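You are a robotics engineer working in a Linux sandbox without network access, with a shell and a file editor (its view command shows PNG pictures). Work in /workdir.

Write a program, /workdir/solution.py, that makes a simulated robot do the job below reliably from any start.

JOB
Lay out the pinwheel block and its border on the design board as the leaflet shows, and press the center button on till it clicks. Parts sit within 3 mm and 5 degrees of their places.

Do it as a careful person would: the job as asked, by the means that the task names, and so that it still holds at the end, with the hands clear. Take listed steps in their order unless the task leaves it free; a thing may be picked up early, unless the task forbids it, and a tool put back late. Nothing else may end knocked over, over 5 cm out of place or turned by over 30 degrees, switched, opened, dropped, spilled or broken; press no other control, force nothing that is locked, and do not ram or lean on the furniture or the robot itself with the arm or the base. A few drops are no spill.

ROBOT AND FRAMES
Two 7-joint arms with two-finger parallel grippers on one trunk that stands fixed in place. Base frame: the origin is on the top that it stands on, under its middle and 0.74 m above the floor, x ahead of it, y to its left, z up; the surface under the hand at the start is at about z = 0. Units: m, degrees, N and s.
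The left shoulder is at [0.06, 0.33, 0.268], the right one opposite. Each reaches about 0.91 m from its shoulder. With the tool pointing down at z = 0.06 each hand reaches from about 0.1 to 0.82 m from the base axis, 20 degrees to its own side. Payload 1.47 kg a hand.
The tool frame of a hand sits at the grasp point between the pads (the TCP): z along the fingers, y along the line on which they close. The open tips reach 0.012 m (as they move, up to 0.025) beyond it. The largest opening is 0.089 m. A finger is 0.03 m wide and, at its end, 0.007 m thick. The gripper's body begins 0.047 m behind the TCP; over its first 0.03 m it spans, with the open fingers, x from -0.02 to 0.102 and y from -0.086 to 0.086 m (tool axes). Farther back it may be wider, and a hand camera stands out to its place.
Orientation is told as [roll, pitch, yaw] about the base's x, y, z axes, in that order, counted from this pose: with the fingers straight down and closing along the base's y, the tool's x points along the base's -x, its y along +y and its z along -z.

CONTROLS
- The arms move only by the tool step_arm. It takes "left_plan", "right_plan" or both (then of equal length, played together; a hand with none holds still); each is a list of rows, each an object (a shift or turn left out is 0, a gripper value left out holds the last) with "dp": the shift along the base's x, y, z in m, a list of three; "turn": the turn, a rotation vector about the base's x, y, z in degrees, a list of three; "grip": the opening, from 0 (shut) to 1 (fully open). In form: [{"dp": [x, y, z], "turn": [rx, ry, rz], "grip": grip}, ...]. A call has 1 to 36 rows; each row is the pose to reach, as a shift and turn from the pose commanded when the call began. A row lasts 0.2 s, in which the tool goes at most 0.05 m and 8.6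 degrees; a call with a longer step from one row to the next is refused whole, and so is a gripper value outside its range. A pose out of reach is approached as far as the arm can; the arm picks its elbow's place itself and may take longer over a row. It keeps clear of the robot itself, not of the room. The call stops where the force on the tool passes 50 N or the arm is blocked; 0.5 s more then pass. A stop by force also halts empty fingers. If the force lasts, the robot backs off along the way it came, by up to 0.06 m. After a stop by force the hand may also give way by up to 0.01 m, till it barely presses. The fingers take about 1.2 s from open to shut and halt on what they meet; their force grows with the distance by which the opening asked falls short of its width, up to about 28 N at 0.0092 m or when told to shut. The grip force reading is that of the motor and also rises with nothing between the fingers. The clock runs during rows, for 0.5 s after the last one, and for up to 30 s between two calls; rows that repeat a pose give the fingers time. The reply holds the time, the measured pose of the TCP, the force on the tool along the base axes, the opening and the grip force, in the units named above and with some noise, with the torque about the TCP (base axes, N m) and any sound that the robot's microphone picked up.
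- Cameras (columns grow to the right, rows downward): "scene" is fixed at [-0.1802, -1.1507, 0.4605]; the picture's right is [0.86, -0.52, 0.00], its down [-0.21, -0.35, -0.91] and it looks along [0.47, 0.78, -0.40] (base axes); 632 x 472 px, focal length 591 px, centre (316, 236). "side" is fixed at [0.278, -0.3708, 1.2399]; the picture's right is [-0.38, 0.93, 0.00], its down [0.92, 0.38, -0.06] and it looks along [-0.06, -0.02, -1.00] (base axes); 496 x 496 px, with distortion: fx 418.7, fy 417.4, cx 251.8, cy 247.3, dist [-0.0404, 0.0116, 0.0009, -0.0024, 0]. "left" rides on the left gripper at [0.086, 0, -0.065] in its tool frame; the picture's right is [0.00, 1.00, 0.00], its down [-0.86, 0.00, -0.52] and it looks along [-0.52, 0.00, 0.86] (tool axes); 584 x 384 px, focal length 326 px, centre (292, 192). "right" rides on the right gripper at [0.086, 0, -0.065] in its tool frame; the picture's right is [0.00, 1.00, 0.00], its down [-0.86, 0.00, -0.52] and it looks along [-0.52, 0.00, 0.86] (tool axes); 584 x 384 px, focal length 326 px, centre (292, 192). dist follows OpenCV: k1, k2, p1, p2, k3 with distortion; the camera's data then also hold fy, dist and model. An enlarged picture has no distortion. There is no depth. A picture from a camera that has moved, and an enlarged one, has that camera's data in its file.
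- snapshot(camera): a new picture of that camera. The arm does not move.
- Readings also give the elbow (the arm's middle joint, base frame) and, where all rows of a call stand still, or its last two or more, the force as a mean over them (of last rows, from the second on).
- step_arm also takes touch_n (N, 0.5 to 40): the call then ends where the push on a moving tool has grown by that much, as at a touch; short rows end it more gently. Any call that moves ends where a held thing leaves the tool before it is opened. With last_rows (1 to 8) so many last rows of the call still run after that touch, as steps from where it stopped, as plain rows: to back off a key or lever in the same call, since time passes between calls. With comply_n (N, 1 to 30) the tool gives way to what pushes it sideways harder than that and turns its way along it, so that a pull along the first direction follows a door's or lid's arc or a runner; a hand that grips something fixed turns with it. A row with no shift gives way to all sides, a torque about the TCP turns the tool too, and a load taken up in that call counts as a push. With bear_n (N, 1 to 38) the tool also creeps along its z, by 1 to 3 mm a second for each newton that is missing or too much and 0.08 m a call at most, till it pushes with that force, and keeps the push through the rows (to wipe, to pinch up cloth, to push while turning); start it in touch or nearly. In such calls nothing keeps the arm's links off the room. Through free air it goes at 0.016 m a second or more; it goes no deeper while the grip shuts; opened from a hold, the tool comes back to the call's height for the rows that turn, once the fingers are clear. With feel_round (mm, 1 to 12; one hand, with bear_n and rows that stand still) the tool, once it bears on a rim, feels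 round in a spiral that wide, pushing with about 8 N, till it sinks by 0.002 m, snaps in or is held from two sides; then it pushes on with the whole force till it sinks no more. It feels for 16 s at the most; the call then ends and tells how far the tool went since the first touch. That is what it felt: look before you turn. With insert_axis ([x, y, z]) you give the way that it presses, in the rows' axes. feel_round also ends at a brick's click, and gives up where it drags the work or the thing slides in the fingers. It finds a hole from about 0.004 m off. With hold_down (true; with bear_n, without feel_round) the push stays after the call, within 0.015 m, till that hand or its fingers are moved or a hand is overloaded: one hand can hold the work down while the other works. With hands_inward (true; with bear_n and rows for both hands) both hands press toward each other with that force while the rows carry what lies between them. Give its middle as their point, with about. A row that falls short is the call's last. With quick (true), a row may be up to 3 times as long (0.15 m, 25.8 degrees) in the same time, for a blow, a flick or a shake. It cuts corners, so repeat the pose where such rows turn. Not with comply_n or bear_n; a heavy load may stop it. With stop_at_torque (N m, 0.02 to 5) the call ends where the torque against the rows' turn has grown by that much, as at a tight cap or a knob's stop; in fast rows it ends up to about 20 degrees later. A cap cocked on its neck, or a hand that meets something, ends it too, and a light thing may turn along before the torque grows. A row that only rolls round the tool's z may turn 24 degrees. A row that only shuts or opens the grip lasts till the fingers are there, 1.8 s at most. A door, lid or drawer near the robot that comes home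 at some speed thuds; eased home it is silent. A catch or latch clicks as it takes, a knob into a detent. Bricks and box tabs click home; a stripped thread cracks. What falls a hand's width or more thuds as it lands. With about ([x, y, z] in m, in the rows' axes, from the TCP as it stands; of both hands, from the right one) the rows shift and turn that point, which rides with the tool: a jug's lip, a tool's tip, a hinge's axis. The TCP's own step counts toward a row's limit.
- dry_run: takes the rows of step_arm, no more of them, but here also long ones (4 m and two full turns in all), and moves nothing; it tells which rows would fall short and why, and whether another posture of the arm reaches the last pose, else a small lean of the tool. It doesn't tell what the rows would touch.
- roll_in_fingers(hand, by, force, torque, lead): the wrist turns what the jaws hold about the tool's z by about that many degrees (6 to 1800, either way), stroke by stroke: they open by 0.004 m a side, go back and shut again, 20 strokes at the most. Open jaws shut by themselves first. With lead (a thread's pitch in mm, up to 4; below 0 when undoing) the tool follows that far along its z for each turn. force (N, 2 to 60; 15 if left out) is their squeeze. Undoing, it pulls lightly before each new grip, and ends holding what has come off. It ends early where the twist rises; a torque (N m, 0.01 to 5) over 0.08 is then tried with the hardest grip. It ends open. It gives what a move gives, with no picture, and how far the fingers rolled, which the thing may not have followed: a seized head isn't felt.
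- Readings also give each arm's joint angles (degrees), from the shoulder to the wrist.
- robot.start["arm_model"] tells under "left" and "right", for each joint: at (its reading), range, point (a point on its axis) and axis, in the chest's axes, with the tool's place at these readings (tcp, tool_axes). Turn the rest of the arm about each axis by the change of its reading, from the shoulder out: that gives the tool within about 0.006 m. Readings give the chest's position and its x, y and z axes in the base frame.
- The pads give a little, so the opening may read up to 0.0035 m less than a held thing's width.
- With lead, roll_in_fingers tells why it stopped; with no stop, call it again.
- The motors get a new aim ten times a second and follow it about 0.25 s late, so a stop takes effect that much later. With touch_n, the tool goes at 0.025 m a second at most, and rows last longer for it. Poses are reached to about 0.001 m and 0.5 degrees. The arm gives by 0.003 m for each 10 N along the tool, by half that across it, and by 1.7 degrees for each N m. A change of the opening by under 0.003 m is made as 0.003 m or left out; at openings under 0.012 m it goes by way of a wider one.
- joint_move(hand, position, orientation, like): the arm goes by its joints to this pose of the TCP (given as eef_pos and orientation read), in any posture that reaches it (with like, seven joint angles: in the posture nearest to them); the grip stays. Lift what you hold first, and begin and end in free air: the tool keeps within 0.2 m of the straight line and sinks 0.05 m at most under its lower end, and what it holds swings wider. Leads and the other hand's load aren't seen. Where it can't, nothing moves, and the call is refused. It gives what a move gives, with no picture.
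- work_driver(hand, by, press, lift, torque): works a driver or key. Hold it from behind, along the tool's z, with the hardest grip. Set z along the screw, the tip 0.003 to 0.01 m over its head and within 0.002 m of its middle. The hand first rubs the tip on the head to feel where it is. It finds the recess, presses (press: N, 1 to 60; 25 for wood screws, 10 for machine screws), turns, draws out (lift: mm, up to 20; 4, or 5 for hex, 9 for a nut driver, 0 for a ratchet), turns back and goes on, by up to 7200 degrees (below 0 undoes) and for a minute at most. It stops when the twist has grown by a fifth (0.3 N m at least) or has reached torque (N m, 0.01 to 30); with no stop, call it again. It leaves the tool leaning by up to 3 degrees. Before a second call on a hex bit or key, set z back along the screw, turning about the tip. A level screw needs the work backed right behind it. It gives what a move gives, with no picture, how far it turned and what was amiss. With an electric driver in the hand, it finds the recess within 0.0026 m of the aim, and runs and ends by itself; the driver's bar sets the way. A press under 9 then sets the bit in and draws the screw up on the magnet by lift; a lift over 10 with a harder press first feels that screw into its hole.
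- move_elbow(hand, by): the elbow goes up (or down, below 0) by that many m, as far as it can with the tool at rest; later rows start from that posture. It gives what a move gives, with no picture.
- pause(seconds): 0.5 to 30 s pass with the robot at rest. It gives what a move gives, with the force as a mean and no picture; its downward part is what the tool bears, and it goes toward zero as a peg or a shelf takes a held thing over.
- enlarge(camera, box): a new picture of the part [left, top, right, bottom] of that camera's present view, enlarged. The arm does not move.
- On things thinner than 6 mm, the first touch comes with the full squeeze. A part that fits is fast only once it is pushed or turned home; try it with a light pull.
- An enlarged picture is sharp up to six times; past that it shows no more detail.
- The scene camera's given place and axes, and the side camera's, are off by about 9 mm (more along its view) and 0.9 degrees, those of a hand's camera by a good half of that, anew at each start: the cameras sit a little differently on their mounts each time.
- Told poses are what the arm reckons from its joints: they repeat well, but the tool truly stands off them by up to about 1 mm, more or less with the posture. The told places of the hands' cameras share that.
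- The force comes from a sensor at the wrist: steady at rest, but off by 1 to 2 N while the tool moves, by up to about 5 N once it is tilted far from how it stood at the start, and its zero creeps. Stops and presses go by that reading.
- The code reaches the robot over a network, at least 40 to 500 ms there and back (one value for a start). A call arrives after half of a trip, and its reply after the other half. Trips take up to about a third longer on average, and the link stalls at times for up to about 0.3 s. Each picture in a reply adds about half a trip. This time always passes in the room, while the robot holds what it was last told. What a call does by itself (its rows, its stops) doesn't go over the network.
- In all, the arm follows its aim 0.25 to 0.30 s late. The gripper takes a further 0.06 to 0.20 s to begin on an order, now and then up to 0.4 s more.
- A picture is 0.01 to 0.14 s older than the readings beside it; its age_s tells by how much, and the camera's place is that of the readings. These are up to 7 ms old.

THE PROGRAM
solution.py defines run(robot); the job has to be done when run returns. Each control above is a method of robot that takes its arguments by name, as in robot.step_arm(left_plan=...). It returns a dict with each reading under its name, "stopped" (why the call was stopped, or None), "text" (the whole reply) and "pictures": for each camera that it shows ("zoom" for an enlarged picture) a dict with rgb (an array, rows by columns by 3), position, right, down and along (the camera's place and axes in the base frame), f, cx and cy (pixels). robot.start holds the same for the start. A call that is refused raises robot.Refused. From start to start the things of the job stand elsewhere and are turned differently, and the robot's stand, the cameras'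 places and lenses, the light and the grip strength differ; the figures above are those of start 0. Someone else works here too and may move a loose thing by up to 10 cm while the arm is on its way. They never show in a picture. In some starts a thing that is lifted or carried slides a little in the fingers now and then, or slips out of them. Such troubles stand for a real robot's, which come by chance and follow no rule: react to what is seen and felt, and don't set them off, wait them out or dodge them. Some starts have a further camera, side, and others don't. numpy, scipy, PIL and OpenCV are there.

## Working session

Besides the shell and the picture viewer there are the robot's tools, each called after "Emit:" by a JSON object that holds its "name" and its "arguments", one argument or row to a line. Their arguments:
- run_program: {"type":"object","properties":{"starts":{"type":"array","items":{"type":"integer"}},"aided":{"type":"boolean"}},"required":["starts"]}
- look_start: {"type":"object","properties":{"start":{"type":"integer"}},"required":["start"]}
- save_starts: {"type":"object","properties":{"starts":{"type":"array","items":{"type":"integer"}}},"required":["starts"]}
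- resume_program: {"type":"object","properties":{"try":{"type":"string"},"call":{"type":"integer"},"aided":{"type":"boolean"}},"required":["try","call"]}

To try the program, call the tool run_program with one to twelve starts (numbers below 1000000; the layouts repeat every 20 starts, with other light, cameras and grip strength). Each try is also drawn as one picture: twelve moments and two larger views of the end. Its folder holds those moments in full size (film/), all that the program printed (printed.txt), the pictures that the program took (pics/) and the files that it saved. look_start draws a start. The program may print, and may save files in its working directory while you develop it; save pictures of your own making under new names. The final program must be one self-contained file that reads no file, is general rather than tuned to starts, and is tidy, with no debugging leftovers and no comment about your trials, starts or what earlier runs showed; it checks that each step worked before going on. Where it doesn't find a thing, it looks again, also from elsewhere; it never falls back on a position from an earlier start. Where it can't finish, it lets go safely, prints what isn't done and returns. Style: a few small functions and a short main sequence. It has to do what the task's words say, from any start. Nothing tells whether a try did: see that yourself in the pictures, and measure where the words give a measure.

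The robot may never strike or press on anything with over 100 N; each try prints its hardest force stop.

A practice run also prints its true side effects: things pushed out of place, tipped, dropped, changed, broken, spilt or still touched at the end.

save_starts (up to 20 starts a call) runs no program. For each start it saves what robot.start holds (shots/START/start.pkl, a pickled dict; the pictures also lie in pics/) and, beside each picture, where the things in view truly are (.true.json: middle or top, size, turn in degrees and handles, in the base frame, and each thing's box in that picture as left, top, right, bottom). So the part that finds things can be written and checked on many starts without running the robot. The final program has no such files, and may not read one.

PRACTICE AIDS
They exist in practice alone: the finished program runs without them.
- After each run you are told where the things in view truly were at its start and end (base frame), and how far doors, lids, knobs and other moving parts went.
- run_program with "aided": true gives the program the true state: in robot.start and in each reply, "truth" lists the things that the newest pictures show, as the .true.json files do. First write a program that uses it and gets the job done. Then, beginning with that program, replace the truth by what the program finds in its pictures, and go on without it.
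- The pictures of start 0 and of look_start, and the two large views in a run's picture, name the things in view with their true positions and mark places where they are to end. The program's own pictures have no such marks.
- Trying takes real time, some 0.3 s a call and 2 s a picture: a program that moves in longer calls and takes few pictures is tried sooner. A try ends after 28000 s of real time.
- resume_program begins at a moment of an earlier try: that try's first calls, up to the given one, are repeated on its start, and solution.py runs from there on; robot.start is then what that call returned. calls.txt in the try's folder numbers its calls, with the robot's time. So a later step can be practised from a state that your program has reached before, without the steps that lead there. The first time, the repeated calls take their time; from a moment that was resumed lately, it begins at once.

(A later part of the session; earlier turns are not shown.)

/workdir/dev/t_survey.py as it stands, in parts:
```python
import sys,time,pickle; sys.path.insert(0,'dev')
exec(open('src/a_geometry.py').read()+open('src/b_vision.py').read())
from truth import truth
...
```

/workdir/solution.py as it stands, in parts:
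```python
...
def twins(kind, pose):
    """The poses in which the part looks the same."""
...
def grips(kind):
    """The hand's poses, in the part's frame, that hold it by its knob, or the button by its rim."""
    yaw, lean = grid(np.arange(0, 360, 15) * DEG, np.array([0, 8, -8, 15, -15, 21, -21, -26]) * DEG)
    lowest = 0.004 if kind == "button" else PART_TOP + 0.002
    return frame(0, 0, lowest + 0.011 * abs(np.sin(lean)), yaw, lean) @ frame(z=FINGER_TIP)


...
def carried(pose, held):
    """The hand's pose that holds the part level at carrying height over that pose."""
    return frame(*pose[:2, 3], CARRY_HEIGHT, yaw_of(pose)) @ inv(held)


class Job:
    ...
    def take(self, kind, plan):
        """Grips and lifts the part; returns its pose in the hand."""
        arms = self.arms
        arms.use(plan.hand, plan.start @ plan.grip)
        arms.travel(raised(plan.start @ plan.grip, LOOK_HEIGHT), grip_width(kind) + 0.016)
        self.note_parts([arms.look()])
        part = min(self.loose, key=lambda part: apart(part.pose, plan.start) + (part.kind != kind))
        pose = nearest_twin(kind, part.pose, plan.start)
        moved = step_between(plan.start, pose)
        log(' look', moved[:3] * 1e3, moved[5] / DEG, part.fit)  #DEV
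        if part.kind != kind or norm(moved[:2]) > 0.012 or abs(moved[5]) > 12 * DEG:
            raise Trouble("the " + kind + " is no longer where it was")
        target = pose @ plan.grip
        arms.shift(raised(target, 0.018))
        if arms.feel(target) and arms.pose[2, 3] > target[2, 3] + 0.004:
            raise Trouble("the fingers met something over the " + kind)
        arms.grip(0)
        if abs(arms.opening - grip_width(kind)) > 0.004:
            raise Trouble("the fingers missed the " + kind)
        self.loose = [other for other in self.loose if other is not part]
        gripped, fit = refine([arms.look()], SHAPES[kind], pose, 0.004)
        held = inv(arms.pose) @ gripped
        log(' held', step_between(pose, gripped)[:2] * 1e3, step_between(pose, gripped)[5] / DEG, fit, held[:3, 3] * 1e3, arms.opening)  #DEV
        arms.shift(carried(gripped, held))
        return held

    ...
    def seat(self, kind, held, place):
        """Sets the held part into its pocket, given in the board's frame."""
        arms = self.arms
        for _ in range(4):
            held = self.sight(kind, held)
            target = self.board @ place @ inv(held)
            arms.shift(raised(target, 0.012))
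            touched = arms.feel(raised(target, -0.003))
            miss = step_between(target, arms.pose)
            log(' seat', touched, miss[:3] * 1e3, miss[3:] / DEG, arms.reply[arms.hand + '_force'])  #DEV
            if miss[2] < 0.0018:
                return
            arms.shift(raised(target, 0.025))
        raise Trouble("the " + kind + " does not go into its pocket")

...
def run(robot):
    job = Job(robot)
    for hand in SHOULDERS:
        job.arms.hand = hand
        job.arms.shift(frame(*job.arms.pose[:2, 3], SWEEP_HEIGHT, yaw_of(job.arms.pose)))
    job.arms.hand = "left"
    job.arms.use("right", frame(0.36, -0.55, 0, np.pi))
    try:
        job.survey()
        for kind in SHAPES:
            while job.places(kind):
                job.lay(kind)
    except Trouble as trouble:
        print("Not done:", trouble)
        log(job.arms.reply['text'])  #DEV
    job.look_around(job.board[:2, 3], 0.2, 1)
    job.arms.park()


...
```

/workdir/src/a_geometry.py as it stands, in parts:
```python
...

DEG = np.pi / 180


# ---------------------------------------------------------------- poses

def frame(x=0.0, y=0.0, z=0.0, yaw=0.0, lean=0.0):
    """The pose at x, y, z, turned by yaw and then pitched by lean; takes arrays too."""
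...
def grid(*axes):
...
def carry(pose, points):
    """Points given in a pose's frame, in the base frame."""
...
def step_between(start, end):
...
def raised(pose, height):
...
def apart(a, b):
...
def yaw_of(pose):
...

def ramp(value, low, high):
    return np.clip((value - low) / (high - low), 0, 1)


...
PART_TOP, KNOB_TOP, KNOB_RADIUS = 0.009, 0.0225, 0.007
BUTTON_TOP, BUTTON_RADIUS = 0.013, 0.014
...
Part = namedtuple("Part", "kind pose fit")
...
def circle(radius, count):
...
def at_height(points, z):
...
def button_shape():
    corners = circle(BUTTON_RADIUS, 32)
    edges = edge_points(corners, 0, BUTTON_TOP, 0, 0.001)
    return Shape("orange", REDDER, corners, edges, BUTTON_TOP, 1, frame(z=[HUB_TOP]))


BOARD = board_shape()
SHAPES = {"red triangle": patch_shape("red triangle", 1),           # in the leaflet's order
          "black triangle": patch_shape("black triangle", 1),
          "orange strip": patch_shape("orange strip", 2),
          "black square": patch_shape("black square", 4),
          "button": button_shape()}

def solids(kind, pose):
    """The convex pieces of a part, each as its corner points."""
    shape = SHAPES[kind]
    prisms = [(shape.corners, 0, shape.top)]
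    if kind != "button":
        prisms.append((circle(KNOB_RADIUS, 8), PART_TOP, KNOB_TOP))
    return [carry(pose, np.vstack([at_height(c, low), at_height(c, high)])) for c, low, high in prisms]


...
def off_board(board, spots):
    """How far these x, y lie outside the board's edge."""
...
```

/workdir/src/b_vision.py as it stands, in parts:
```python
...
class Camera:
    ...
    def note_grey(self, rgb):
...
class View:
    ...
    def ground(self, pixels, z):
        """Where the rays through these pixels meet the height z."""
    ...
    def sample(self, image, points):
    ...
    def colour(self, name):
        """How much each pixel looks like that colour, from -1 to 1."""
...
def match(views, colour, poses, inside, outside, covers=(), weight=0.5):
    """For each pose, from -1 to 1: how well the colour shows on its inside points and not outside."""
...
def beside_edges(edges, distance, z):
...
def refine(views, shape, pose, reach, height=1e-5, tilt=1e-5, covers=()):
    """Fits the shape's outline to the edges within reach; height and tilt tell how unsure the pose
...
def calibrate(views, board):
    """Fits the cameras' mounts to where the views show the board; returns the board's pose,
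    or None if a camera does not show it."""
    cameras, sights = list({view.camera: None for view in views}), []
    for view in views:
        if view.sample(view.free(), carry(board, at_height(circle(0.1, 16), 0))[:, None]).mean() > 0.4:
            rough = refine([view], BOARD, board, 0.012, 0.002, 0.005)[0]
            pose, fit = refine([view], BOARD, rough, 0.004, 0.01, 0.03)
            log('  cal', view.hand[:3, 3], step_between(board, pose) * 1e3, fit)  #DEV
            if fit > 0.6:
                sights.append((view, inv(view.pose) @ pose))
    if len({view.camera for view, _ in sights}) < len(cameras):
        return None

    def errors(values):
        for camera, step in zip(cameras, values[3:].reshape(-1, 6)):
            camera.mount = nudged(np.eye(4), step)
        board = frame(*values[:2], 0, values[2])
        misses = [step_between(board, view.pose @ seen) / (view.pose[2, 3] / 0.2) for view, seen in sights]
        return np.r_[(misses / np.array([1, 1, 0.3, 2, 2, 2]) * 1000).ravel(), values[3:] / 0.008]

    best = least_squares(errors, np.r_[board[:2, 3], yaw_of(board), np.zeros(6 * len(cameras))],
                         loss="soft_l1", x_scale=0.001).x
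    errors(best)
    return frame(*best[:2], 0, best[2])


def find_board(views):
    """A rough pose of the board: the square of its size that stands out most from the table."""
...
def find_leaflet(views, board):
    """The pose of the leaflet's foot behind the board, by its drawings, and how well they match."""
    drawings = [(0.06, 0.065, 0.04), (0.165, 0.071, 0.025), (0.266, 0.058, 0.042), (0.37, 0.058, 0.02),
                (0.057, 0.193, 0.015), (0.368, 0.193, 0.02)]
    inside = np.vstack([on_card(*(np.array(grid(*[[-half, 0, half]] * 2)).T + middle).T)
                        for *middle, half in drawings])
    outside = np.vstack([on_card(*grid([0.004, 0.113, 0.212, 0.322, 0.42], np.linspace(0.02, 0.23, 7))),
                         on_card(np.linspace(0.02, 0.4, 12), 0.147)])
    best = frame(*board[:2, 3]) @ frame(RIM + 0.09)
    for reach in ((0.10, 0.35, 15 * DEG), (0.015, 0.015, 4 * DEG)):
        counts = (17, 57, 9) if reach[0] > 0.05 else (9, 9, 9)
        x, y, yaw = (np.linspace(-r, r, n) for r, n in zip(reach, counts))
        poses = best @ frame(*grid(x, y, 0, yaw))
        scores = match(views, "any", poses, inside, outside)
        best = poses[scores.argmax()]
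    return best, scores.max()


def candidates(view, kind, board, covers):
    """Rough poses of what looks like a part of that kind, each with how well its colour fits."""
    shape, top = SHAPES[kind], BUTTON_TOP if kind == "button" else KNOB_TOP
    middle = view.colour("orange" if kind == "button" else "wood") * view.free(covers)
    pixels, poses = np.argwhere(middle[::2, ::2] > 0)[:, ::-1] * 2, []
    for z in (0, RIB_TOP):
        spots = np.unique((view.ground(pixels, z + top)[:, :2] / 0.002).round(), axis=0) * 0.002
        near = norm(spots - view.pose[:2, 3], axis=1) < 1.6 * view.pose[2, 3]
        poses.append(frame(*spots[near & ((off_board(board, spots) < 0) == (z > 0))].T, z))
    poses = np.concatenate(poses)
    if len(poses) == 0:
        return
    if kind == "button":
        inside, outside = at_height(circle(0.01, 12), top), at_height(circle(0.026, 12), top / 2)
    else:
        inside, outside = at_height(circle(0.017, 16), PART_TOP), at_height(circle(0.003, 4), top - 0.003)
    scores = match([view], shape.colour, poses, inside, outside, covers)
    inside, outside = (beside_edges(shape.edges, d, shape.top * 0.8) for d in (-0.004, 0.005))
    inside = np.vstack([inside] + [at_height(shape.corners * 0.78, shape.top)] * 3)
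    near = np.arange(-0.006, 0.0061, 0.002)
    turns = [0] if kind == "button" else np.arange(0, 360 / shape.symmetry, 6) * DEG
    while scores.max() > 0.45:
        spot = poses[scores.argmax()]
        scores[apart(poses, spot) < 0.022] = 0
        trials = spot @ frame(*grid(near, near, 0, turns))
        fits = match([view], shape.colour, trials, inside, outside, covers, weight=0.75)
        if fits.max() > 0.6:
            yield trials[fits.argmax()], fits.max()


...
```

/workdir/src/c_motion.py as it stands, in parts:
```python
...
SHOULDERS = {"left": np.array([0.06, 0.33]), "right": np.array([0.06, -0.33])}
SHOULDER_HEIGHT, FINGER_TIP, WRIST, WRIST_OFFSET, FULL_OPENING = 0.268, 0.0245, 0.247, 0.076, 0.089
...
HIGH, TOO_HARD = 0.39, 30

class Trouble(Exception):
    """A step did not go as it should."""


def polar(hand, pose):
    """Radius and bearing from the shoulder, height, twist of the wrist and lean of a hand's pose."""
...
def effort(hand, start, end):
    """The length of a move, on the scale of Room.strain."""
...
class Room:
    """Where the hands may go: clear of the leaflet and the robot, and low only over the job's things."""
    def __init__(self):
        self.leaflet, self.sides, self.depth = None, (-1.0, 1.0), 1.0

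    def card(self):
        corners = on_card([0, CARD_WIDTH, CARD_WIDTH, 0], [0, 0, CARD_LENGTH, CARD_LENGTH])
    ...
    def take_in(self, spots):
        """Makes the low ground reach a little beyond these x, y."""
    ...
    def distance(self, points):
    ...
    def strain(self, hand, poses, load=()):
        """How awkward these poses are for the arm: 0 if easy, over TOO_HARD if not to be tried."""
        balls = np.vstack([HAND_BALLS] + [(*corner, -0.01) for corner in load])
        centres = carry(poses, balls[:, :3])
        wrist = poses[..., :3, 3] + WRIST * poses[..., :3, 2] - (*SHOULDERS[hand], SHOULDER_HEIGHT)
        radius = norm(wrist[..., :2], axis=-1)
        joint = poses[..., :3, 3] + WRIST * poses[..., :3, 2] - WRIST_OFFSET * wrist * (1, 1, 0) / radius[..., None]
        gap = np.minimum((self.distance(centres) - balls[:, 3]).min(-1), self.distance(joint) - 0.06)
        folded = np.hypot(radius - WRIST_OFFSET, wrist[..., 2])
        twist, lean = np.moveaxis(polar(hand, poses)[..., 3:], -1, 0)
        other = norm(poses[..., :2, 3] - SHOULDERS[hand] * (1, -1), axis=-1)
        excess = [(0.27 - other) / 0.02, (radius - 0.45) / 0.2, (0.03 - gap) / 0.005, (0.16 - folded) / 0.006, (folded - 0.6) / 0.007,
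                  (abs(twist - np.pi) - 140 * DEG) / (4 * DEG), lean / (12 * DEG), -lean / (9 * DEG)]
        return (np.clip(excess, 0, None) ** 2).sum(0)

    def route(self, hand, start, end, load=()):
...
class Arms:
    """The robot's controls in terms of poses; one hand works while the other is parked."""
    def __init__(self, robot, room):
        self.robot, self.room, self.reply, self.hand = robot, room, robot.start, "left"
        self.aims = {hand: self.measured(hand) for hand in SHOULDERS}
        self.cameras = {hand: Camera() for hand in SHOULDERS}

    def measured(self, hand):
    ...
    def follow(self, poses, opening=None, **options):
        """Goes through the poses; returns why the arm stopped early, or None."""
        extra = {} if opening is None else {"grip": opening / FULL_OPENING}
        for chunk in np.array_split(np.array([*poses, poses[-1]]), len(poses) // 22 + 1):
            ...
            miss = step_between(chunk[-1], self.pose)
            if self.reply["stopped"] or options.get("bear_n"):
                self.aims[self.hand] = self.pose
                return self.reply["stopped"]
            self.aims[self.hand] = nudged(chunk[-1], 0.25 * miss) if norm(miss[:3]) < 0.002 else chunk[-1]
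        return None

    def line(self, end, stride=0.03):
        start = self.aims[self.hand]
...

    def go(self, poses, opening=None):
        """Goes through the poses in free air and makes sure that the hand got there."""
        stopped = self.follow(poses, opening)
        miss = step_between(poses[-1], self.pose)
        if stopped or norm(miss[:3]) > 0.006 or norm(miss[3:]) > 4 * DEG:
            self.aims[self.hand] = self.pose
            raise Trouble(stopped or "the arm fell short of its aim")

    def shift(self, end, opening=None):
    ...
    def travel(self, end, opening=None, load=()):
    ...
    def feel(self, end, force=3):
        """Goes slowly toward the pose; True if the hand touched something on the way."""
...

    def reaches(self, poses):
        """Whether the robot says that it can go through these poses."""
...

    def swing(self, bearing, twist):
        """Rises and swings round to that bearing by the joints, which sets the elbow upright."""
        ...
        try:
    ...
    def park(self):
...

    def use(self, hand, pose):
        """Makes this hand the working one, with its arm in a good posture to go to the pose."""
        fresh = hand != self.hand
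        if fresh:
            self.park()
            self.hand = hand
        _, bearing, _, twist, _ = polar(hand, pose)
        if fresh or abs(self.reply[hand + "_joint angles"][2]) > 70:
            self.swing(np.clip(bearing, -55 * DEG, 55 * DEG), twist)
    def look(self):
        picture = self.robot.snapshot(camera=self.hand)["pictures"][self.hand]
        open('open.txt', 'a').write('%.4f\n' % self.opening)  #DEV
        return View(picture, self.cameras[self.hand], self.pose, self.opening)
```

```bash
cd /workdir && cp -r src /tmp/src_v1 && python3 - <<'EOF'
import re
def sub(path, a, b, n=1):
    s=open(path).read(); assert a in s, (path,a); open(path,'w').write(s.replace(a,b,n))
A,B,C='src/a_geometry.py','src/b_vision.py','src/c_motion.py'
sub(A,'''def ramp(value''','''def level(pose):
    return frame(*pose[:3, 3], yaw_of(pose))


def ramp(value''')
sub(A,'BUTTON_TOP, 1, frame','BUTTON_TOP, 24, frame')
sub(A,'''def solids(kind, pose):''','''def twins(shape, pose):
    """The poses in which the shape looks the same."""
    return pose @ frame(yaw=np.linspace(0, 2 * np.pi, shape.symmetry, endpoint=False))


def nearest_twin(shape, pose, like):
    poses = twins(shape, pose)
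    return poses[(poses[:, :3, 0] @ like[:3, 0]).argmax()]


def within(shape, pose, place, distance, angle):
    """Whether the shape lies that near to the place."""
    miss = step_between(place, nearest_twin(shape, pose, place))
    return norm(miss[:3]) < distance and (norm(miss[3:5]) if shape.symmetry > 4 else norm(miss[3:])) < angle


def solids(kind, pose):''')
s=open(B).read()
s=s[:s.index('def candidates(')]+'''def middle_points(kind):
    """Points round a part's middle that show its colour, and points that do not."""
    if kind == "button":
        return at_height(circle(0.01, 12), BUTTON_TOP), at_height(circle(0.026, 12), BUTTON_TOP / 2)
    return at_height(circle(0.016, 16), PART_TOP), at_height(circle(0.004, 6), KNOB_TOP - 0.002)


def colour_fit(views, shape, poses, covers):
    inside, outside = (beside_edges(shape.edges, d, shape.top * 0.8) for d in (-0.004, 0.005))
    inside = np.vstack([inside] + [at_height(shape.corners * 0.78, shape.top)] * 3)
    return match(views, shape.colour, poses, inside, outside, covers, weight=0.75)


def peaks(poses, scores, least):
    """The poses that score best in their neighbourhood, best first."""
    while len(scores) and scores.max() > least:
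        pose = poses[scores.argmax()]
        scores = np.where(apart(poses, pose) < 0.022, least, scores)
        yield pose


def find_parts(view, kind, board, covers):
    """The parts of that kind that the view shows lying flat on the table."""
    shape, near = SHAPES[kind], np.arange(-0.006, 0.0061, 0.002)
    middle = view.colour("orange" if kind == "button" else "wood") * view.free(covers)
    spots = view.ground(np.argwhere(middle[::2, ::2] > 0)[:, ::-1] * 2, BUTTON_TOP if kind == "button" else KNOB_TOP)
    spots = np.unique((spots[:, :2] / 0.002).round(), axis=0) * 0.002
    spots = spots[(norm(spots - view.pose[:2, 3], axis=1) < 1.6 * view.pose[2, 3]) & (off_board(board, spots) > 0.01)]
    if len(spots) == 0:
        return
    poses = frame(*spots.T)
    for spot in peaks(poses, match([view], shape.colour, poses, *middle_points(kind), covers), 0.45):
        trials = spot @ frame(*grid(near, near, 0, np.arange(0, 360 / shape.symmetry, 6) * DEG))
        fits = colour_fit([view], shape, trials, covers)
        if fits.max() > 0.6:
            pose, edge_fit = refine([view], shape, trials[fits.argmax()], 0.004, covers=covers)
            yield Part(kind, pose, (edge_fit + fits.max()) / 2)


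def find_fallen(views, kind, spot, covers):
    """The parts of that kind near that x, y, however they lie on other things, from several views."""
    shape, near = SHAPES[kind], np.arange(-0.12, 0.121, 0.003)
    poses = frame(*spot) @ frame(*grid(near, near, np.arange(0, 0.04, 0.003)))
    scores = match(views, shape.colour, poses, *middle_points(kind), covers)
    side, tilt, yaw = grid(np.arange(0, 360, 30), [0, 8, 16, 24, 32], np.arange(0, 360 / shape.symmetry, 8))
    turns = frame(z=0.015, yaw=side * DEG, lean=tilt * DEG) @ frame(z=-0.015, yaw=(yaw - side) * DEG)
    for middle in peaks(poses, scores, 0.55):
        fits = colour_fit(views, shape, middle @ turns, covers) - tilt / 1000
        tries = [refine(views, shape, middle @ turns[best], 0.005, 0.004, 0.15, covers) for best in (-fits).argsort()[:6]]
        pose, edge_fit = max(tries, key=lambda found: found[1])
        log('  fallen', middle[:3, 3] * 1e3, scores[(norm(poses[:, :3, 3] - middle[:3, 3], axis=1) < 1e-6)], fits.max(), edge_fit, pose[:3, 3] * 1e3, np.arccos(pose[2, 2]) / DEG)  #DEV
        yield Part(kind, pose, (edge_fit + fits.max()) / 2)
'''
open(B,'w').write(s)
sub(C,'''        self.leaflet, self.sides, self.depth = None, (-1.0, 1.0), 1.0
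''','''        self.leaflet, self.sides, self.depth = None, (-1.0, 1.0), 1.0
        self.failures = {hand: [] for hand in SHOULDERS}
''')
sub(C,'''        return (np.clip(excess, 0, None) ** 2).sum(0)
''','''        again = sum(np.exp(-(apart(poses, pose) / 0.04) ** 2 - 8 * (1 - poses[..., :3, 0] @ pose[:3, 0]))
                    for pose in self.failures[hand])
        return (np.clip(excess, 0, None) ** 2).sum(0) + 12 * again
''')
sub(C,'''    def go(self, poses, opening=None):''','''    def trouble(self, what, pose):
        """The trouble to raise when a pose did not work; later plans keep away from that pose."""
        self.room.failures[self.hand].append(pose)
        self.aims[self.hand] = self.pose
        return Trouble(what)

    def go(self, poses, opening=None):''')
sub(C,'''        if stopped or norm(miss[:3]) > 0.006 or norm(miss[3:]) > 4 * DEG:
            self.aims[self.hand] = self.pose
            raise Trouble(stopped or "the arm fell short of its aim")
''','''        if stopped or norm(miss[:3]) > 0.006 or norm(miss[3:]) > 4 * DEG:
            log('  short', miss * 1e3, self.reply['text'][-200:], {k: v for k, v in self.reply.items() if ' hand' in k})  #DEV
            raise self.trouble(stopped or "the arm fell short of its aim", poses[-1])
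''')
sub(C,'''            if self.reply["stopped"] or options.get("bear_n"):
                self.aims[self.hand] = self.pose
                return self.reply["stopped"]
''','''            if self.reply["stopped"] or options.get("bear_n"):
                self.aims[self.hand] = self.pose
                if "left the tool" in (self.reply["stopped"] or ""):
                    raise Trouble("the part slipped out of the fingers")
                return self.reply["stopped"]
''')
s=open(C).read()
a=s.index('    def reaches('); b=s.index('    def swing(')
s=s[:a]+'''    def rise(self, height):
        if self.pose[2, 3] < height - 0.005:
            self.shift(raised(self.aims[self.hand], height - self.pose[2, 3]))

'''+s[b:]
s=s.replace('''        picture = self.robot.snapshot(camera=self.hand)["pictures"][self.hand]
        open('open.txt', 'a').write('%.4f\\n' % self.opening)  #DEV
''','''        picture = self.robot.snapshot(camera=self.hand)["pictures"][self.hand]
        note_picture(self)  #DEV
''').replace('''self.robot, self.room, self.reply, self.hand = robot, room, robot.start, "left"
''','''self.robot, self.room, self.reply, self.hand = robot, room, robot.start, "left"
        self.robot = Spy(robot)  #DEV
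''')
open(C,'w').write(s)
EOF
cat > src/z_dev.py <<'EOF'


PICS = [0]
DROPS = __DROPS__


def log(*items):
    def f(v):
        if isinstance(v, (np.ndarray, list, tuple)):
            return '[' + ' '.join(f(x) for x in v) + ']'
        if isinstance(v, (float, np.floating)):
            return ('%.2f' if abs(v) < 1 else '%.1f') % v if abs(v) < 100 else '%.0f' % v
        return str(v)
    with open('dev.txt', 'a') as out:
        out.write('%3d ' % (PICS[0] - 1) + ' '.join(f(v) for v in items) + '\n')


class Spy:
    def __init__(self, robot):
        self.inner, self.last = robot, {}

    def __getattr__(self, name):
        return getattr(self.inner, name)

    def snapshot(self, **k):
        self.last = self.inner.snapshot(**k)
        return self.last


def note_picture(arms):
    import json
    PICS[0] += 1
    open('open.txt', 'a').write('%.4f\n' % arms.opening)
    open('truth.txt', 'a').write(json.dumps(arms.robot.last.get('truth')) + '\n')


def true_in_hand(arms, kind):
    things = arms.robot.last.get('truth') or []
    things = things.get('things', []) if isinstance(things, dict) else things
    things = [t for t in things if kind.split()[0] in t['name'] and kind.split()[-1] in t['name']]
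    if not things:
        return None
    t = min(things, key=lambda t: norm(np.array(t['centre'][:2]) - arms.pose[:2, 3]))
    return [*(carry(inv(arms.pose), np.array([t['centre']]))[0] * 1e3), (t['yaw'] - yaw_of(arms.pose) / DEG) % 360, np.array(t['size']) * 1e3]


def dev_drop(job, goal):
    import time
    rng = np.random.default_rng(int(abs(job.arms.pose[0, 3]) * 1e7))
    if rng.random() < DROPS:
        job.arms.shift(frame(*rng.normal(0, 0.025, 2)) @ job.arms.aims[job.arms.hand])
        log('DEV DROP')
        job.arms.grip(0.04)
        raise Trouble('dev drop')
EOF
cat > build.sh <<'EOF'
#!/bin/bash
cd /workdir
if [ "$1" = final ]; then cat src/[a-e]_*.py | grep -v '#DEV' > solution.py; else cat src/[a-e]_*.py src/z_dev.py | sed "s/__DROPS__/${1:-0}/" > solution.py; fi
python3 -c "import solution"; rm -rf __pycache__; wc -l solution.py
EOF
cat > src/d_job.py <<'EOF'


# ---------------------------------------------------------------- what lies where

SWEEP = [(0.36, 0.55, 180), (0.38, 0.42, 90), (0.38, 0.08, 90), (0.34, 0.12, 180), (0.36, 0.0, 10)]
SWEEP_HEIGHT, LOOK_HEIGHT, CARRY_HEIGHT = 0.38, 0.08, 0.045


def lies_flat(part):
    return part.pose[2, 3] < 0.002 and part.pose[2, 2] > np.cos(3 * DEG)


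class Table:
    """What is known of the things on the table, and the looks that find it out."""

    def __init__(self, arms):
        self.arms, self.room = arms, arms.room
        self.board = None           # its pose
        self.loose = []             # the parts that are still to be laid
        self.laid = set()           # kind and number of each place that is filled
        self.surveys = 0

    def places(self, kind):
        """The places of that kind that are still empty, by their number."""
        return {n: self.board @ place for n, place in enumerate(SHAPES[kind].places) if (kind, n) not in self.laid}

    def due(self):
        """The kind that the leaflet has next, or None when all is laid."""
        return next((kind for kind in SHAPES if self.missing(kind) > 0), None)

    def missing(self, kind):
        return len(SHAPES[kind].places) - sum(laid == kind for laid, _ in self.laid)

    def unseen(self, kind):
        return self.missing(kind) - sum(part.kind == kind for part in self.loose)

    def laid_parts(self):
        return [Part(kind, self.board @ SHAPES[kind].places[n], 1) for kind, n in self.laid]

    def covers(self, parts=()):
        return [self.room.card()] + [solid for part in parts for solid in solids(part.kind, part.pose)]

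    def sweep(self, ahead):
        """Pictures of the whole table from high up, with both hands."""
        arms, views = self.arms, []
        for hand in arms.hands():
            side = np.sign(SHOULDERS[hand][1])
            poses = [frame(x + ahead, y * side, SWEEP_HEIGHT, yaw * side * DEG) for x, y, yaw in SWEEP]
            arms.use(hand, poses[0], afresh=True)
            for pose in poses:
                arms.travel(pose, 0)
                views.append(arms.look())
                views[-1].camera.note_grey(views[-1].picture["rgb"])
        return views

    def look_around(self, spot, height, count):
        """Pictures of that x, y by the working hand, each from another side."""
        arms, views = self.arms, []
        back, yaw, lean = grid([0.02, 0.07], np.arange(0, 360, 15) * DEG, np.array([0, -12, -24]) * DEG)
        poses = frame(*spot, height, yaw) @ frame(-back + height * np.tan(lean), lean=lean)
        cost = self.room.strain(arms.hand, poses)
        for _ in range(count):
            arms.travel(poses[(cost + effort(arms.hand, arms.pose, poses)).argmin()], 0)
            views.append(arms.look())
            cost += 3 * np.clip(0.7 + np.cos(yaw - yaw_of(arms.pose)), 0, None)
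        return views

    def survey(self):
        """Finds the board, the leaflet and the parts, and fits the cameras' mounts on the board."""
        self.board, self.surveys = None, self.surveys + 1
        views, close = self.sweep((-0.04, 0.0, 0.07)[self.surveys % 3]), []
        board = calibrate(views, find_board(views))
        self.room.leaflet = find_leaflet(views, board)
        self.room.take_in(carry(board, at_height(BOARD.corners * 1.5, 0)))
        for hand in self.arms.hands():
            self.arms.use(hand, board)
            close += self.look_around(board[:2, 3], 0.12, 3)
        self.board = calibrate(views + close, board)
        self.room.leaflet = find_leaflet(views, self.board)
        self.note_laid(close)
        self.note_loose(views)
        self.room.take_in(np.array([self.board[:2, 3]] + [part.pose[:2, 3] for part in self.loose]))
        log('survey', self.board[:2, 3] * 1e3, yaw_of(self.board) / DEG, self.room.leaflet[:2, 3], len(self.loose), sorted(p.fit for p in self.loose)[:3], len(self.laid))  #DEV

    def note_board(self, views, held=()):
        """Measures the board anew, as these views show it."""
        board, fit = refine(views, BOARD, self.board, 0.004, covers=self.covers([*self.laid_parts(), *held]))
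        log('  board', step_between(self.board, board)[:2] * 1e3, step_between(self.board, board)[5] / DEG, fit)  #DEV
        self.board = board if fit > 0.55 else None
        if self.board is None:
            raise Trouble("the board is no longer where it was")

    def in_place(self, views, kind, place, others):
        """Whether these views show a part of that kind sitting in that place."""
        shape = SHAPES[kind]
        covers = [solids(part.kind, part.pose)[-1] for part in others]
        free = (0.002, 0.05) if len(views) > 1 else (1e-5, 1e-5)
        pose, fit = refine(views, shape, place, 0.003, *free, covers)
        shown = match(views, shape.colour, pose[None], *middle_points(kind), weight=1 if kind == "button" else 0.5)[0]
        log('  in place', kind, step_between(place, pose)[:3] * 1e3, step_between(place, pose)[3:] / DEG, fit, shown)  #DEV
        return fit > 0.5 and shown > 0.4 and within(shape, pose, place, 0.0022, 3 * DEG)

    def note_laid(self, views):
        """Goes over all places to see which are filled."""
        others = self.laid_parts()
        self.laid = {(kind, n) for kind, shape in SHAPES.items() for n, place in enumerate(shape.places)
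                     if self.in_place(views, kind, self.board @ place, others)}

    def note_loose(self, views, found=()):
        """Brings the list of loose parts up to date with these views."""
        kinds, covers = [kind for kind in SHAPES if self.missing(kind)], self.covers()
        seen = [part for view in views for kind in kinds for part in find_parts(view, kind, self.board, covers)]
        for part in self.loose:
            outline = carry(part.pose, at_height(SHAPES[part.kind].corners, PART_TOP))[:, None]
            if not any(view.sample(view.free(covers), outline).min() > 0.5 for view in views):
                seen.append(part._replace(fit=0.701))
        self.loose = list(found)
        for part in sorted(seen, key=lambda part: -part.fit):
            alone = all(apart(part.pose, other.pose) > 0.025 for other in self.loose)
            if part.fit > 0.7 and alone and self.unseen(part.kind) > 0:
                self.loose.append(part)

    def note_fallen(self, views, kind, spot):
        """Returns the parts near that x, y that lie on other things; notes one that fell into place."""
        knobs, fallen = [solids(part.kind, part.pose)[-1] for part in self.laid_parts()], []
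        for part in find_fallen(views, kind, spot, self.covers() + knobs):
            homes = [n for n, place in self.places(kind).items() if within(SHAPES[kind], part.pose, place, 0.0022, 3 * DEG)]
            if part.fit > 0.6 and homes:
                self.laid.add((kind, homes[0]))
            elif part.fit > 0.6 and not lies_flat(part):
                fallen.append(part)
        return sorted(fallen, key=lambda part: -part.fit)[:min(1, self.missing(kind))]

    def search(self, kind, spot):
        """Looks for a part round that x, y: from close by, then from higher up. True if none is amiss."""
        self.loose = [part for part in self.loose if lies_flat(part) and norm(part.pose[:2, 3] - spot) > 0.02]
        for height in (0.12, 0.24):
            views = self.look_around(spot, height, 3)
            if off_board(self.board, spot) < 0:
                self.note_board(views)
            self.note_loose(views, self.note_fallen(views, kind, spot))
            if self.unseen(kind) <= 0:
                return True
        return False

    def bare_poses(self, kind):
        """Poses in which the part would lie on the table, clear of everything."""
        low, high = self.room.sides
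        spots = np.column_stack(grid(np.arange(0.15, 0.6, 0.03), np.arange(low + 0.11, high - 0.11, 0.03)))
        gaps = [off_board(self.board, spots), self.room.distance(at_height(spots, 0))]
        for part in self.loose:
            outline = carry(part.pose, beside_edges(SHAPES[part.kind].edges, 0.004, 0))
            gaps.append(norm(spots[:, None] - outline[:, :2], axis=-1).min(1))
        gap = np.min(gaps, axis=0)
        spots = spots[gap >= min(gap.max(), norm(SHAPES[kind].corners, axis=1).max() + 0.02)]
        return (frame(*spots.T)[:, None] @ frame(yaw=np.arange(0, 360, 15) * DEG)).reshape(-1, 4, 4)
EOF
cat > src/e_work.py <<'EOF'


# ---------------------------------------------------------------- choosing what to do

Plan = namedtuple("Plan", "cost part hand grip number goal")        # no goal: by way of the table
DETOUR = 8


def grips(kind):
    """The hand's poses, in the part's frame, that hold it by its knob, or the button by its rim."""
    yaw, lean = grid(np.arange(0, 360, 15) * DEG, np.array([0, 8, -8, 15, -15, 21, -21, -26]) * DEG)
    lowest = 0.004 if kind == "button" else PART_TOP + 0.002
    return frame(0, 0, lowest + 0.011 * abs(np.sin(lean)), yaw, lean) @ frame(z=FINGER_TIP)


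def grip_width(kind):
    return 2 * (BUTTON_RADIUS if kind == "button" else KNOB_RADIUS)


def work_strain(room, hand, poses):
    """The strain of coming down to these poses of the hand."""
    return np.maximum(room.strain(hand, poses), room.strain(hand, raised(poses, LOOK_HEIGHT)))


def best_plan(arms, part, number, place):
    """The easiest way to bring the part to that place: at once, or with a new grip on the way."""
    held, goals = grips(part.kind), twins(SHAPES[part.kind], place)
    take, put = part.pose @ held, goals[:, None] @ held
    putting = {hand: work_strain(arms.room, hand, put) for hand in SHOULDERS}
    onward = DETOUR + min(strain.min() for strain in putting.values())
    plans = []
    for hand in SHOULDERS:
        taking = work_strain(arms.room, hand, take) + effort(hand, arms.measured(hand), take) + 0.5 * (hand != arms.hand)
        plans.append(Plan(taking.min() + onward, part, hand, held[taking.argmin()], number, None))
        if lies_flat(part):
            cost = taking + putting[hand] + effort(hand, take, put)
            twin, grip = np.unravel_index(cost.argmin(), cost.shape)
            plans.append(Plan(cost.min(), part, hand, held[grip], number, goals[twin]))
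    return min(plans, key=lambda plan: plan.cost)


def choose(table, kind):
    """The plan for the next part of that kind, such that the rest stay easy to lay too."""
    plans = [[best_plan(table.arms, part, *place) for place in table.places(kind).items()]
             for part in table.loose if part.kind == kind]
    pairs = zip(*linear_sum_assignment([[plan.cost for plan in row] for row in plans]))
    return min((plans[row][column] for row, column in pairs), key=lambda plan: (lies_flat(plan.part), plan.cost))


def resting_pose(table, kind, held):
    """A bare place on the table for the held part, from which it is easy to take it on to the board."""
    arms, poses, options = table.arms, table.bare_poses(kind), grips(kind)
    put = poses @ inv(held)
    cost = work_strain(arms.room, arms.hand, put) + 2 * effort(arms.hand, arms.pose, put)
    onward = []
    for hand in SHOULDERS:
        for place in table.places(kind).values():
            strain = work_strain(arms.room, hand, place @ options)
            onward.append(strain.min() + work_strain(arms.room, hand, poses @ options[strain.argmin()]))
    return poses[(cost + np.min(onward, axis=0)).argmin()]


# ---------------------------------------------------------------- the job

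class Job:
    """The steps that lay the parts; after any trouble the next step takes up from how things are."""

    def __init__(self, robot):
        self.arms = Arms(robot, Room())
        self.table = Table(self.arms)
        self.held = None            # the part in the fingers, in the hand's frame
        self.doubt = None           # a part that may not be where it is thought to be
        self.checked = False        # whether the whole board was gone over since the last part was laid

    def take(self, plan):
        """Grips and lifts the part."""
        arms, part, kind = self.arms, plan.part, plan.part.kind
        arms.use(plan.hand, part.pose @ plan.grip)
        arms.travel(raised(level(part.pose) @ plan.grip, LOOK_HEIGHT), grip_width(kind) + 0.016)
        self.doubt = part
        if lies_flat(part):
            part = self.find_again(part)
        target = part.pose @ plan.grip
        arms.shift(part.pose @ frame(z=0.018) @ plan.grip)
        if arms.feel(target) and arms.pose[2, 3] > target[2, 3] + (0.003 if lies_flat(part) else 0.007):
            raise arms.trouble("the fingers met something over the " + kind, target)
        arms.grip(0)
        if not self.holds(kind):
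            raise arms.trouble("the fingers missed the " + kind, target)
        pose = part.pose
        if lies_flat(part):
            pose, fit = refine([arms.look()], SHAPES[kind], pose, 0.004)
            log(' held', step_between(part.pose, pose)[:2] * 1e3, step_between(part.pose, pose)[5] / DEG, fit, (inv(arms.pose) @ pose)[:3, 3] * 1e3, arms.opening * 1e3, true_in_hand(arms, kind))  #DEV
            if fit < 0.5:
                raise arms.trouble("the " + kind + " is not in the fingers as meant", target)
        self.table.loose = [other for other in self.table.loose if other is not part]
        self.held, self.doubt = Part(kind, inv(arms.pose) @ pose, 1), None
        self.lift()

    def find_again(self, part):
        """The part as a look from just above shows it."""
        self.table.note_loose([self.arms.look()])
        for seen in self.table.loose:
            if seen.kind == part.kind and within(SHAPES[part.kind], seen.pose, part.pose, 0.012, 12 * DEG):
                self.table.loose = [other for other in self.table.loose if other is not seen]
                self.table.loose.append(seen._replace(pose=nearest_twin(SHAPES[part.kind], seen.pose, part.pose)))
                log(' look', step_between(part.pose, seen.pose)[:2] * 1e3, seen.fit)  #DEV
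                return self.table.loose[-1]
        raise Trouble("the " + part.kind + " is no longer where it was")

    def holds(self, kind):
        return abs(self.arms.opening - grip_width(kind)) < 0.004

    def carrying(self, pose):
        """The hand's pose that holds the part level at carrying height over that pose."""
        return frame(*pose[:2, 3], CARRY_HEIGHT, yaw_of(pose)) @ inv(self.held.pose)

    def lift(self):
        pose = self.arms.pose @ self.held.pose
        if pose[2, 2] < np.cos(3 * DEG):
            self.arms.shift(raised(self.arms.pose, 0.025))
        self.arms.shift(self.carrying(pose))

    def carry_to(self, pose):
        outline = carry(self.held.pose, at_height(SHAPES[self.held.kind].corners, 0))
        self.arms.travel(self.carrying(pose), load=outline)

    def sight(self):
        """Measures the held part and the board in one picture."""
        view, (kind, held, _) = self.arms.look(), self.held
        pose, fit = refine([view], SHAPES[kind], view.hand @ held, 0.003)
        log(' sight', (inv(view.hand) @ pose - held)[:2, 3] * 1e3, step_between(view.hand @ held, pose)[5] / DEG, fit, true_in_hand(self.arms, kind))  #DEV
        if fit < 0.5 or not self.holds(kind) or apart(pose, view.hand @ held) > 0.0018:
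            raise Trouble("the " + kind + " slid in the fingers")
        self.held = Part(kind, inv(view.hand) @ pose, fit)
        self.table.note_board([view], [Part(kind, pose, fit)])

    def seat(self, place):
        """Sets the held patch into its pocket, given in the board's frame."""
        arms = self.arms
        for _ in range(3):
            self.sight()
            target = self.table.board @ place @ inv(self.held.pose)
            arms.shift(raised(target, 0.012))
            arms.feel(raised(target, -0.003))
            log(' seat', step_between(target, arms.pose)[:3] * 1e3, step_between(target, arms.pose)[3:] / DEG, arms.reply[arms.hand + '_force'])  #DEV
            if arms.pose[2, 3] < target[2, 3] + 0.0018:
                return
            arms.shift(raised(target, 0.025))
        raise arms.trouble("the " + self.held.kind + " does not go into its pocket", target)

    def press(self, place):
        arms = self.arms
        self.sight()
        target = self.table.board @ place @ inv(self.held.pose)
        arms.shift(raised(target, 0.014))
        touched = arms.feel(raised(target, -0.003))
        log(' button', touched, step_between(target, arms.pose)[:3] * 1e3, arms.reply[arms.hand + '_force'], arms.reply['text'][-300:])  #DEV
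        arms.look()
        for _ in range(9):
            stopped = arms.follow([raised(arms.aims[arms.hand], -0.002)])
            log(' push', stopped, step_between(target, arms.pose)[:3] * 1e3, arms.reply[arms.hand + '_force'], {k: v for k, v in arms.reply.items() if not k.startswith(('left', 'right', 'chest', 'pic', 'text', 'time', 'truth'))})  #DEV
            if stopped or arms.reply[arms.hand + '_force'][2] > 40:
                break
        arms.look()
        arms.feel(raised(arms.pose, -0.001))

    def let_go(self):
        """Opens the fingers a little and rises clear of the parts."""
        arms = self.arms
        if self.held:
            self.held, self.doubt = None, Part(self.held.kind, arms.pose @ self.held.pose, 0)
        if arms.pose[2, 3] < 0.1:
            arms.grip(min(arms.opening + 0.009, 0.05))
            arms.rise(0.12)

    def put_aside(self):
        """Lays the held part on the table, to be gripped anew."""
        arms, (kind, held, _) = self.arms, self.held
        arms.grip(0)
        if not self.holds(kind):
            return self.let_go()
        self.lift()
        goal = resting_pose(self.table, kind, held)
        self.carry_to(goal)
        arms.feel(raised(goal @ inv(held), -0.004))
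        log(' aside', goal[:2, 3], (arms.pose @ held)[2, 3] * 1e3)  #DEV
        if (arms.pose @ held)[2, 3] > 0.016:
            raise arms.trouble("something is in the way on the table", arms.pose)
        self.let_go()
        self.table.loose.append(Part(kind, goal, 1))
        self.doubt = None

    def lay(self, kind):
        """Takes one part of that kind to its place and checks that it sits there."""
        table, plan = self.table, choose(self.table, kind)
        log(kind, plan.number, plan.hand, plan.cost, plan.part.pose[:3, 3], *[polar(plan.hand, p @ plan.grip)[[0, 1, 3, 4]] / (1, DEG, DEG, DEG) for p in (plan.part.pose, plan.goal) if p is not None], self.arms.reply['time_s'])  #DEV
        self.take(plan)
        if plan.goal is None:
            return self.put_aside()
        self.carry_to(plan.goal)
        dev_drop(self, plan.goal)  #DEV
        (self.press if kind == "button" else self.seat)(inv(table.board) @ plan.goal)
        self.let_go()
        self.checked, view = False, self.arms.look()
        table.note_board([view], [self.doubt])
        if not table.in_place([view], kind, table.places(kind)[plan.number], table.laid_parts()):
            raise Trouble("the " + kind + " does not sit in its place")
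        table.laid.add((kind, plan.number))
        self.doubt = None

    def look_for(self, part):
        self.let_go()
        found = self.table.search(part.kind, part.pose[:2, 3])
        self.doubt = None
        if not found:
            self.table.survey()

    def go_over(self):
        """Looks at the whole board from all sides to see that every part sits in its place."""
        views = self.table.look_around(self.table.board[:2, 3], 0.16, 3)
        self.table.note_board(views)
        self.table.note_laid(views)
        self.checked = True

    def step(self):
        """Does what is needed next; False when the job is done."""
        table, kind = self.table, self.table.due()
        if table.board is None:
            self.let_go()
            table.survey()
        elif self.held:
            self.put_aside()
        elif self.doubt:
            self.look_for(self.doubt)
        elif kind in ("button", None) and not self.checked:
            self.go_over()
        elif kind is None:
            return False
        elif table.unseen(kind) == table.missing(kind):
            self.look_for(Part(kind, table.board, 0))
        else:
            self.lay(kind)
        return True


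def run(robot):
    job = Job(robot)
    job.arms.get_ready()
    for _ in range(60):
        try:
            if not job.step() or job.table.surveys > 3:
                break
        except Trouble as trouble:
            print("Trouble:", trouble)
            log('TROUBLE', trouble)  #DEV
    job.let_go()
    job.arms.park()
    log('END', job.table.due(), job.arms.reply['time_s'])  #DEV
    print("Done." if job.table.due() is None else "Not done")
EOF
python3 - <<'EOF'
def sub(path, a, b, n=1):
    s=open(path).read(); assert a in s, (path,a); open(path,'w').write(s.replace(a,b,n))
A,B,C='/workdir/src/a_geometry.py','/workdir/src/b_vision.py','/workdir/src/c_motion.py'
sub(C,'''    def use(self, hand, pose):
        """Makes this hand the working one, with its arm in a good posture to go to the pose."""
        fresh = hand != self.hand
        if fresh:
            self.park()
            self.hand = hand
        _, bearing, _, twist, _ = polar(hand, pose)
        if fresh or abs(''','''    def get_ready(self):
        """Raises both hands and parks the left one."""
        for self.hand in ("right", "left"):
            self.rise(HIGH)
        self.park()
        self.hand = "right"

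    def hands(self):
        """Both hands, the working one first."""
        return sorted(SHOULDERS, key=lambda hand: hand != self.hand)

    def use(self, hand, pose, afresh=False):
        """Makes this hand the working one, with its arm in a good posture to go to the pose."""
        if hand != self.hand:
            self.park()
            self.hand, afresh = hand, True
        _, bearing, _, twist, _ = polar(hand, pose)
        if afresh or abs(''')
sub(C,'''class Trouble(Exception):
    """A step did not go as it should."""


''','')
sub(A,'''DEG = np.pi / 180
''','''DEG = np.pi / 180


class Trouble(Exception):
    """A step did not go as it should."""
''')
sub(B,'''returns the board's pose,
    or None if a camera does not show it."""''','''returns the board's pose."""''')
sub(B,'''        return None

    def errors''','''        raise Trouble("the board is not in sight")

    def errors''')
sub(B,'''    return best, scores.max()''','''    if scores.max() < 0.3:
        raise Trouble("the leaflet is not in sight")
    return best''')
sub(B,''', by its drawings, and how well they match."""''',''', by its drawings."""''')
sub(B,"""            log('  cal', view.hand[:3, 3], step_between(board, pose) * 1e3, fit)  #DEV\n""",'')
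EOF
./build.sh
```

```text
1140 solution.py
```

Emit:
{"name": "run_program", "arguments": {
  "starts": [1,3],
  "aided": true
}}

```text
start 1: the program ran to its end; ended at 2116 s after 1172 calls; force stops 0; side effects: none; picture: runs/013_start1/film.png
truly, at the start (base frame, m): design board middle [0.316, 0.012, 0.014], turned -89.0 degrees; red triangle patch middle [0.183, 0.27, 0.012], turned -172.0 degrees; red triangle patch middle [0.307, 0.242, 0.012], turned -124.0 degrees; red triangle patch middle [0.43, 0.228, 0.012], turned -70.0 degrees; red triangle patch middle [0.438, 0.249, 0.012], turned 86.0 degrees; black triangle patch middle [0.318, -0.203, 0.012], turned -79.0 degrees; black triangle patch middle [0.17, -0.24, 0.012], turned -10.0 degrees; black triangle patch middle [0.453, -0.207, 0.012], turned -107.0 degrees; black triangle patch middle [0.428, -0.225, 0.012], turned 85.0 degrees; orange border strip middle [0.323, 0.364, 0.012], turned -105.0 degrees; orange border strip middle [0.225, 0.497, 0.012], turned 54.0 degrees; orange border strip middle [0.343, -0.317, 0.012], turned -96.0 degrees; orange border strip middle [0.369, -0.412, 0.012], turned 74.0 degrees; black corner square middle [0.501, 0.366, 0.012], turned -105.0 degrees; black corner square middle [0.476, 0.487, 0.012], turned 60.0 degrees; black corner square middle [0.593, -0.309, 0.012], turned -119.0 degrees
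truly, at the end (base frame, m): design board middle [0.316, 0.013, 0.014], turned -89.0 degrees; red triangle patch middle [0.357, 0.052, 0.021], turned 1.0 degrees; red triangle patch middle [0.276, -0.026, 0.021], turned -179.0 degrees; red triangle patch middle [0.355, -0.028, 0.021], turned -89.0 degrees; red triangle patch middle [0.278, 0.053, 0.021], turned 91.0 degrees; black triangle patch middle [0.358, -0.024, 0.021], turned -89.0 degrees; black triangle patch middle [0.275, 0.049, 0.021], turned 91.0 degrees; black triangle patch middle [0.353, 0.054, 0.021], turned 1.0 degrees; black triangle patch middle [0.28, -0.028, 0.021], turned -179.0 degrees; orange border strip middle [0.418, 0.015, 0.021], turned -179.0 degrees; orange border strip middle [0.315, 0.114, 0.021], turned 91.0 degrees; orange border strip middle [0.318, -0.089, 0.021], turned -89.0 degrees; orange border strip middle [0.215, 0.01, 0.021], turned 1.0 degrees; black corner square middle [0.417, 0.116, 0.021], turned -89.0 degrees; black corner square middle [0.214, 0.112, 0.021], turned 1.0 degrees; black corner square middle [0.593, -0.309, 0.012], turned -119.0 degrees
Trouble: the black triangle does not sit in its place
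Trouble: the black square slid in the fingers
Trouble: the black square does not sit in its place
Trouble: the part slipped out of the fingers
Trouble: the black square does not sit in its place
Trouble: the black square does not sit in its place
Trouble: the board is no longer where it was
Trouble: the board is not in sight
Trouble: the board is not in sight
Trouble: the board is not in sight
Trouble: the board is not in sight
Trouble: the board is not in sight
Trouble: the board is not in sight
Trouble: the board is not in sight
Trouble: the board is not in sight
Trouble: the board is not in sight
Trouble: the board is not in sight
Trouble: the board is not in sight
Trouble: the board is not in sight
Trouble: the board is not in sight
Trouble: the board is not in sight
Trouble: the board is not in sight
Trouble: the board is not in sight
Trouble: the board is not in sight
Trouble: the board is not in sight
Trouble: the board is not in sight
Trouble: the board is not in sight
Trouble: the board is not in sight
Trouble: the board is not in sight
Trouble: the board is not in sight
Trouble: the board is not in sight
Trouble: the board is not in sight
Trouble: the board is not in sight
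Trouble: the board is not in sight
Trouble: the board is not in sight
Trouble: the board is not in sight
Trouble: the board is not in sight
Not done

start 3: the program ran to its end; ended at 2209 s after 1232 calls; force stops 0; side effects: none; picture: runs/013_start3/film.png
truly, at the start (base frame, m): design board middle [0.339, -0.075, 0.014], turned -87.0 degrees; red triangle patch middle [0.155, 0.171, 0.012], turned 17.0 degrees; red triangle patch middle [0.272, 0.187, 0.012], turned 57.0 degrees; red triangle patch middle [0.412, 0.144, 0.012], turned -74.0 degrees; red triangle patch middle [0.428, 0.178, 0.012], turned 100.0 degrees; black triangle patch middle [0.272, -0.279, 0.012], turned -90.0 degrees; black triangle patch middle [0.062, -0.178, 0.012], turned -169.0 degrees; black triangle patch middle [0.46, -0.295, 0.012], turned -85.0 degrees; black triangle patch middle [0.406, -0.314, 0.012], turned 81.0 degrees; orange border strip middle [0.201, 0.354, 0.012], turned -76.0 degrees; orange border strip middle [0.543, 0.386, 0.012], turned -160.0 degrees; orange border strip middle [0.275, -0.406, 0.012], turned -90.0 degrees; orange border strip middle [0.159, -0.496, 0.012], turned 79.0 degrees; black corner square middle [0.376, 0.273, 0.012], turned -4.0 degrees; black corner square middle [0.369, 0.419, 0.012], turned 155.0 degrees; black corner square middle [0.382, -0.507, 0.012], turned 110.0 degrees
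truly, at the end (base frame, m): design board middle [0.339, -0.075, 0.014], turned -87.0 degrees; red triangle patch middle [0.378, -0.035, 0.021], turned 3.0 degrees; red triangle patch middle [0.3, -0.114, 0.021], turned -177.0 degrees; red triangle patch middle [0.379, -0.114, 0.021], turned -87.0 degrees; red triangle patch middle [0.3, -0.036, 0.021], turned 93.0 degrees; black triangle patch middle [0.381, -0.11, 0.021], turned -87.0 degrees; black triangle patch middle [0.296, -0.039, 0.021], turned 93.0 degrees; black triangle patch middle [0.375, -0.033, 0.021], turned 3.0 degrees; black triangle patch middle [0.304, -0.117, 0.021], turned -177.0 degrees; orange border strip middle [0.201, 0.354, 0.012], turned -76.0 degrees; orange border strip middle [0.334, 0.027, 0.021], turned -87.0 degrees; orange border strip middle [0.343, -0.176, 0.021], turned -87.0 degrees; orange border strip middle [0.238, -0.08, 0.021], turned -177.0 degrees; black corner square middle [0.376, 0.273, 0.012], turned -4.0 degrees; black corner square middle [0.369, 0.419, 0.012], turned 155.0 degrees; black corner square middle [0.382, -0.507, 0.012], turned 110.0 degrees
Trouble: the red triangle does not go into its pocket
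Trouble: the black triangle slid in the fingers
Trouble: the black triangle slid in the fingers
Trouble: the black triangle does not go into its pocket
Trouble: the black triangle does not go into its pocket
Trouble: the black triangle slid in the fingers
Trouble: the orange strip slid in the fingers
Trouble: the board is not in sight
Trouble: the board is not in sight
Trouble: the board is not in sight
Trouble: the board is not in sight
Trouble: the board is not in sight
Trouble: the board is not in sight
Trouble: the board is not in sight
Trouble: the board is not in sight
Trouble: the board is not in sight
Trouble: the board is not in sight
Trouble: the board is not in sight
Trouble: the board is not in sight
Trouble: the board is not in sight
Trouble: the board is not in sight
Trouble: the board is not in sight
Trouble: the board is not in sight
Trouble: the board is not in sight
Trouble: the board is not in sight
Trouble: the board is not in sight
Trouble: the board is not in sight
Trouble: the board is not in sight
Trouble: the board is not in sight
Trouble: the board is not in sight
Trouble: the board is not in sight
Trouble: the board is not in sight
Trouble: the board is not in sight
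Trouble: the board is not in sight
Trouble: the board is not in sight
Trouble: the board is not in sight
Trouble: the board is not in sight
Trouble: the board is not in sight
Trouble: the board is not in sight
Trouble: the board is not in sight
Trouble: the board is not in sight
Not done
```

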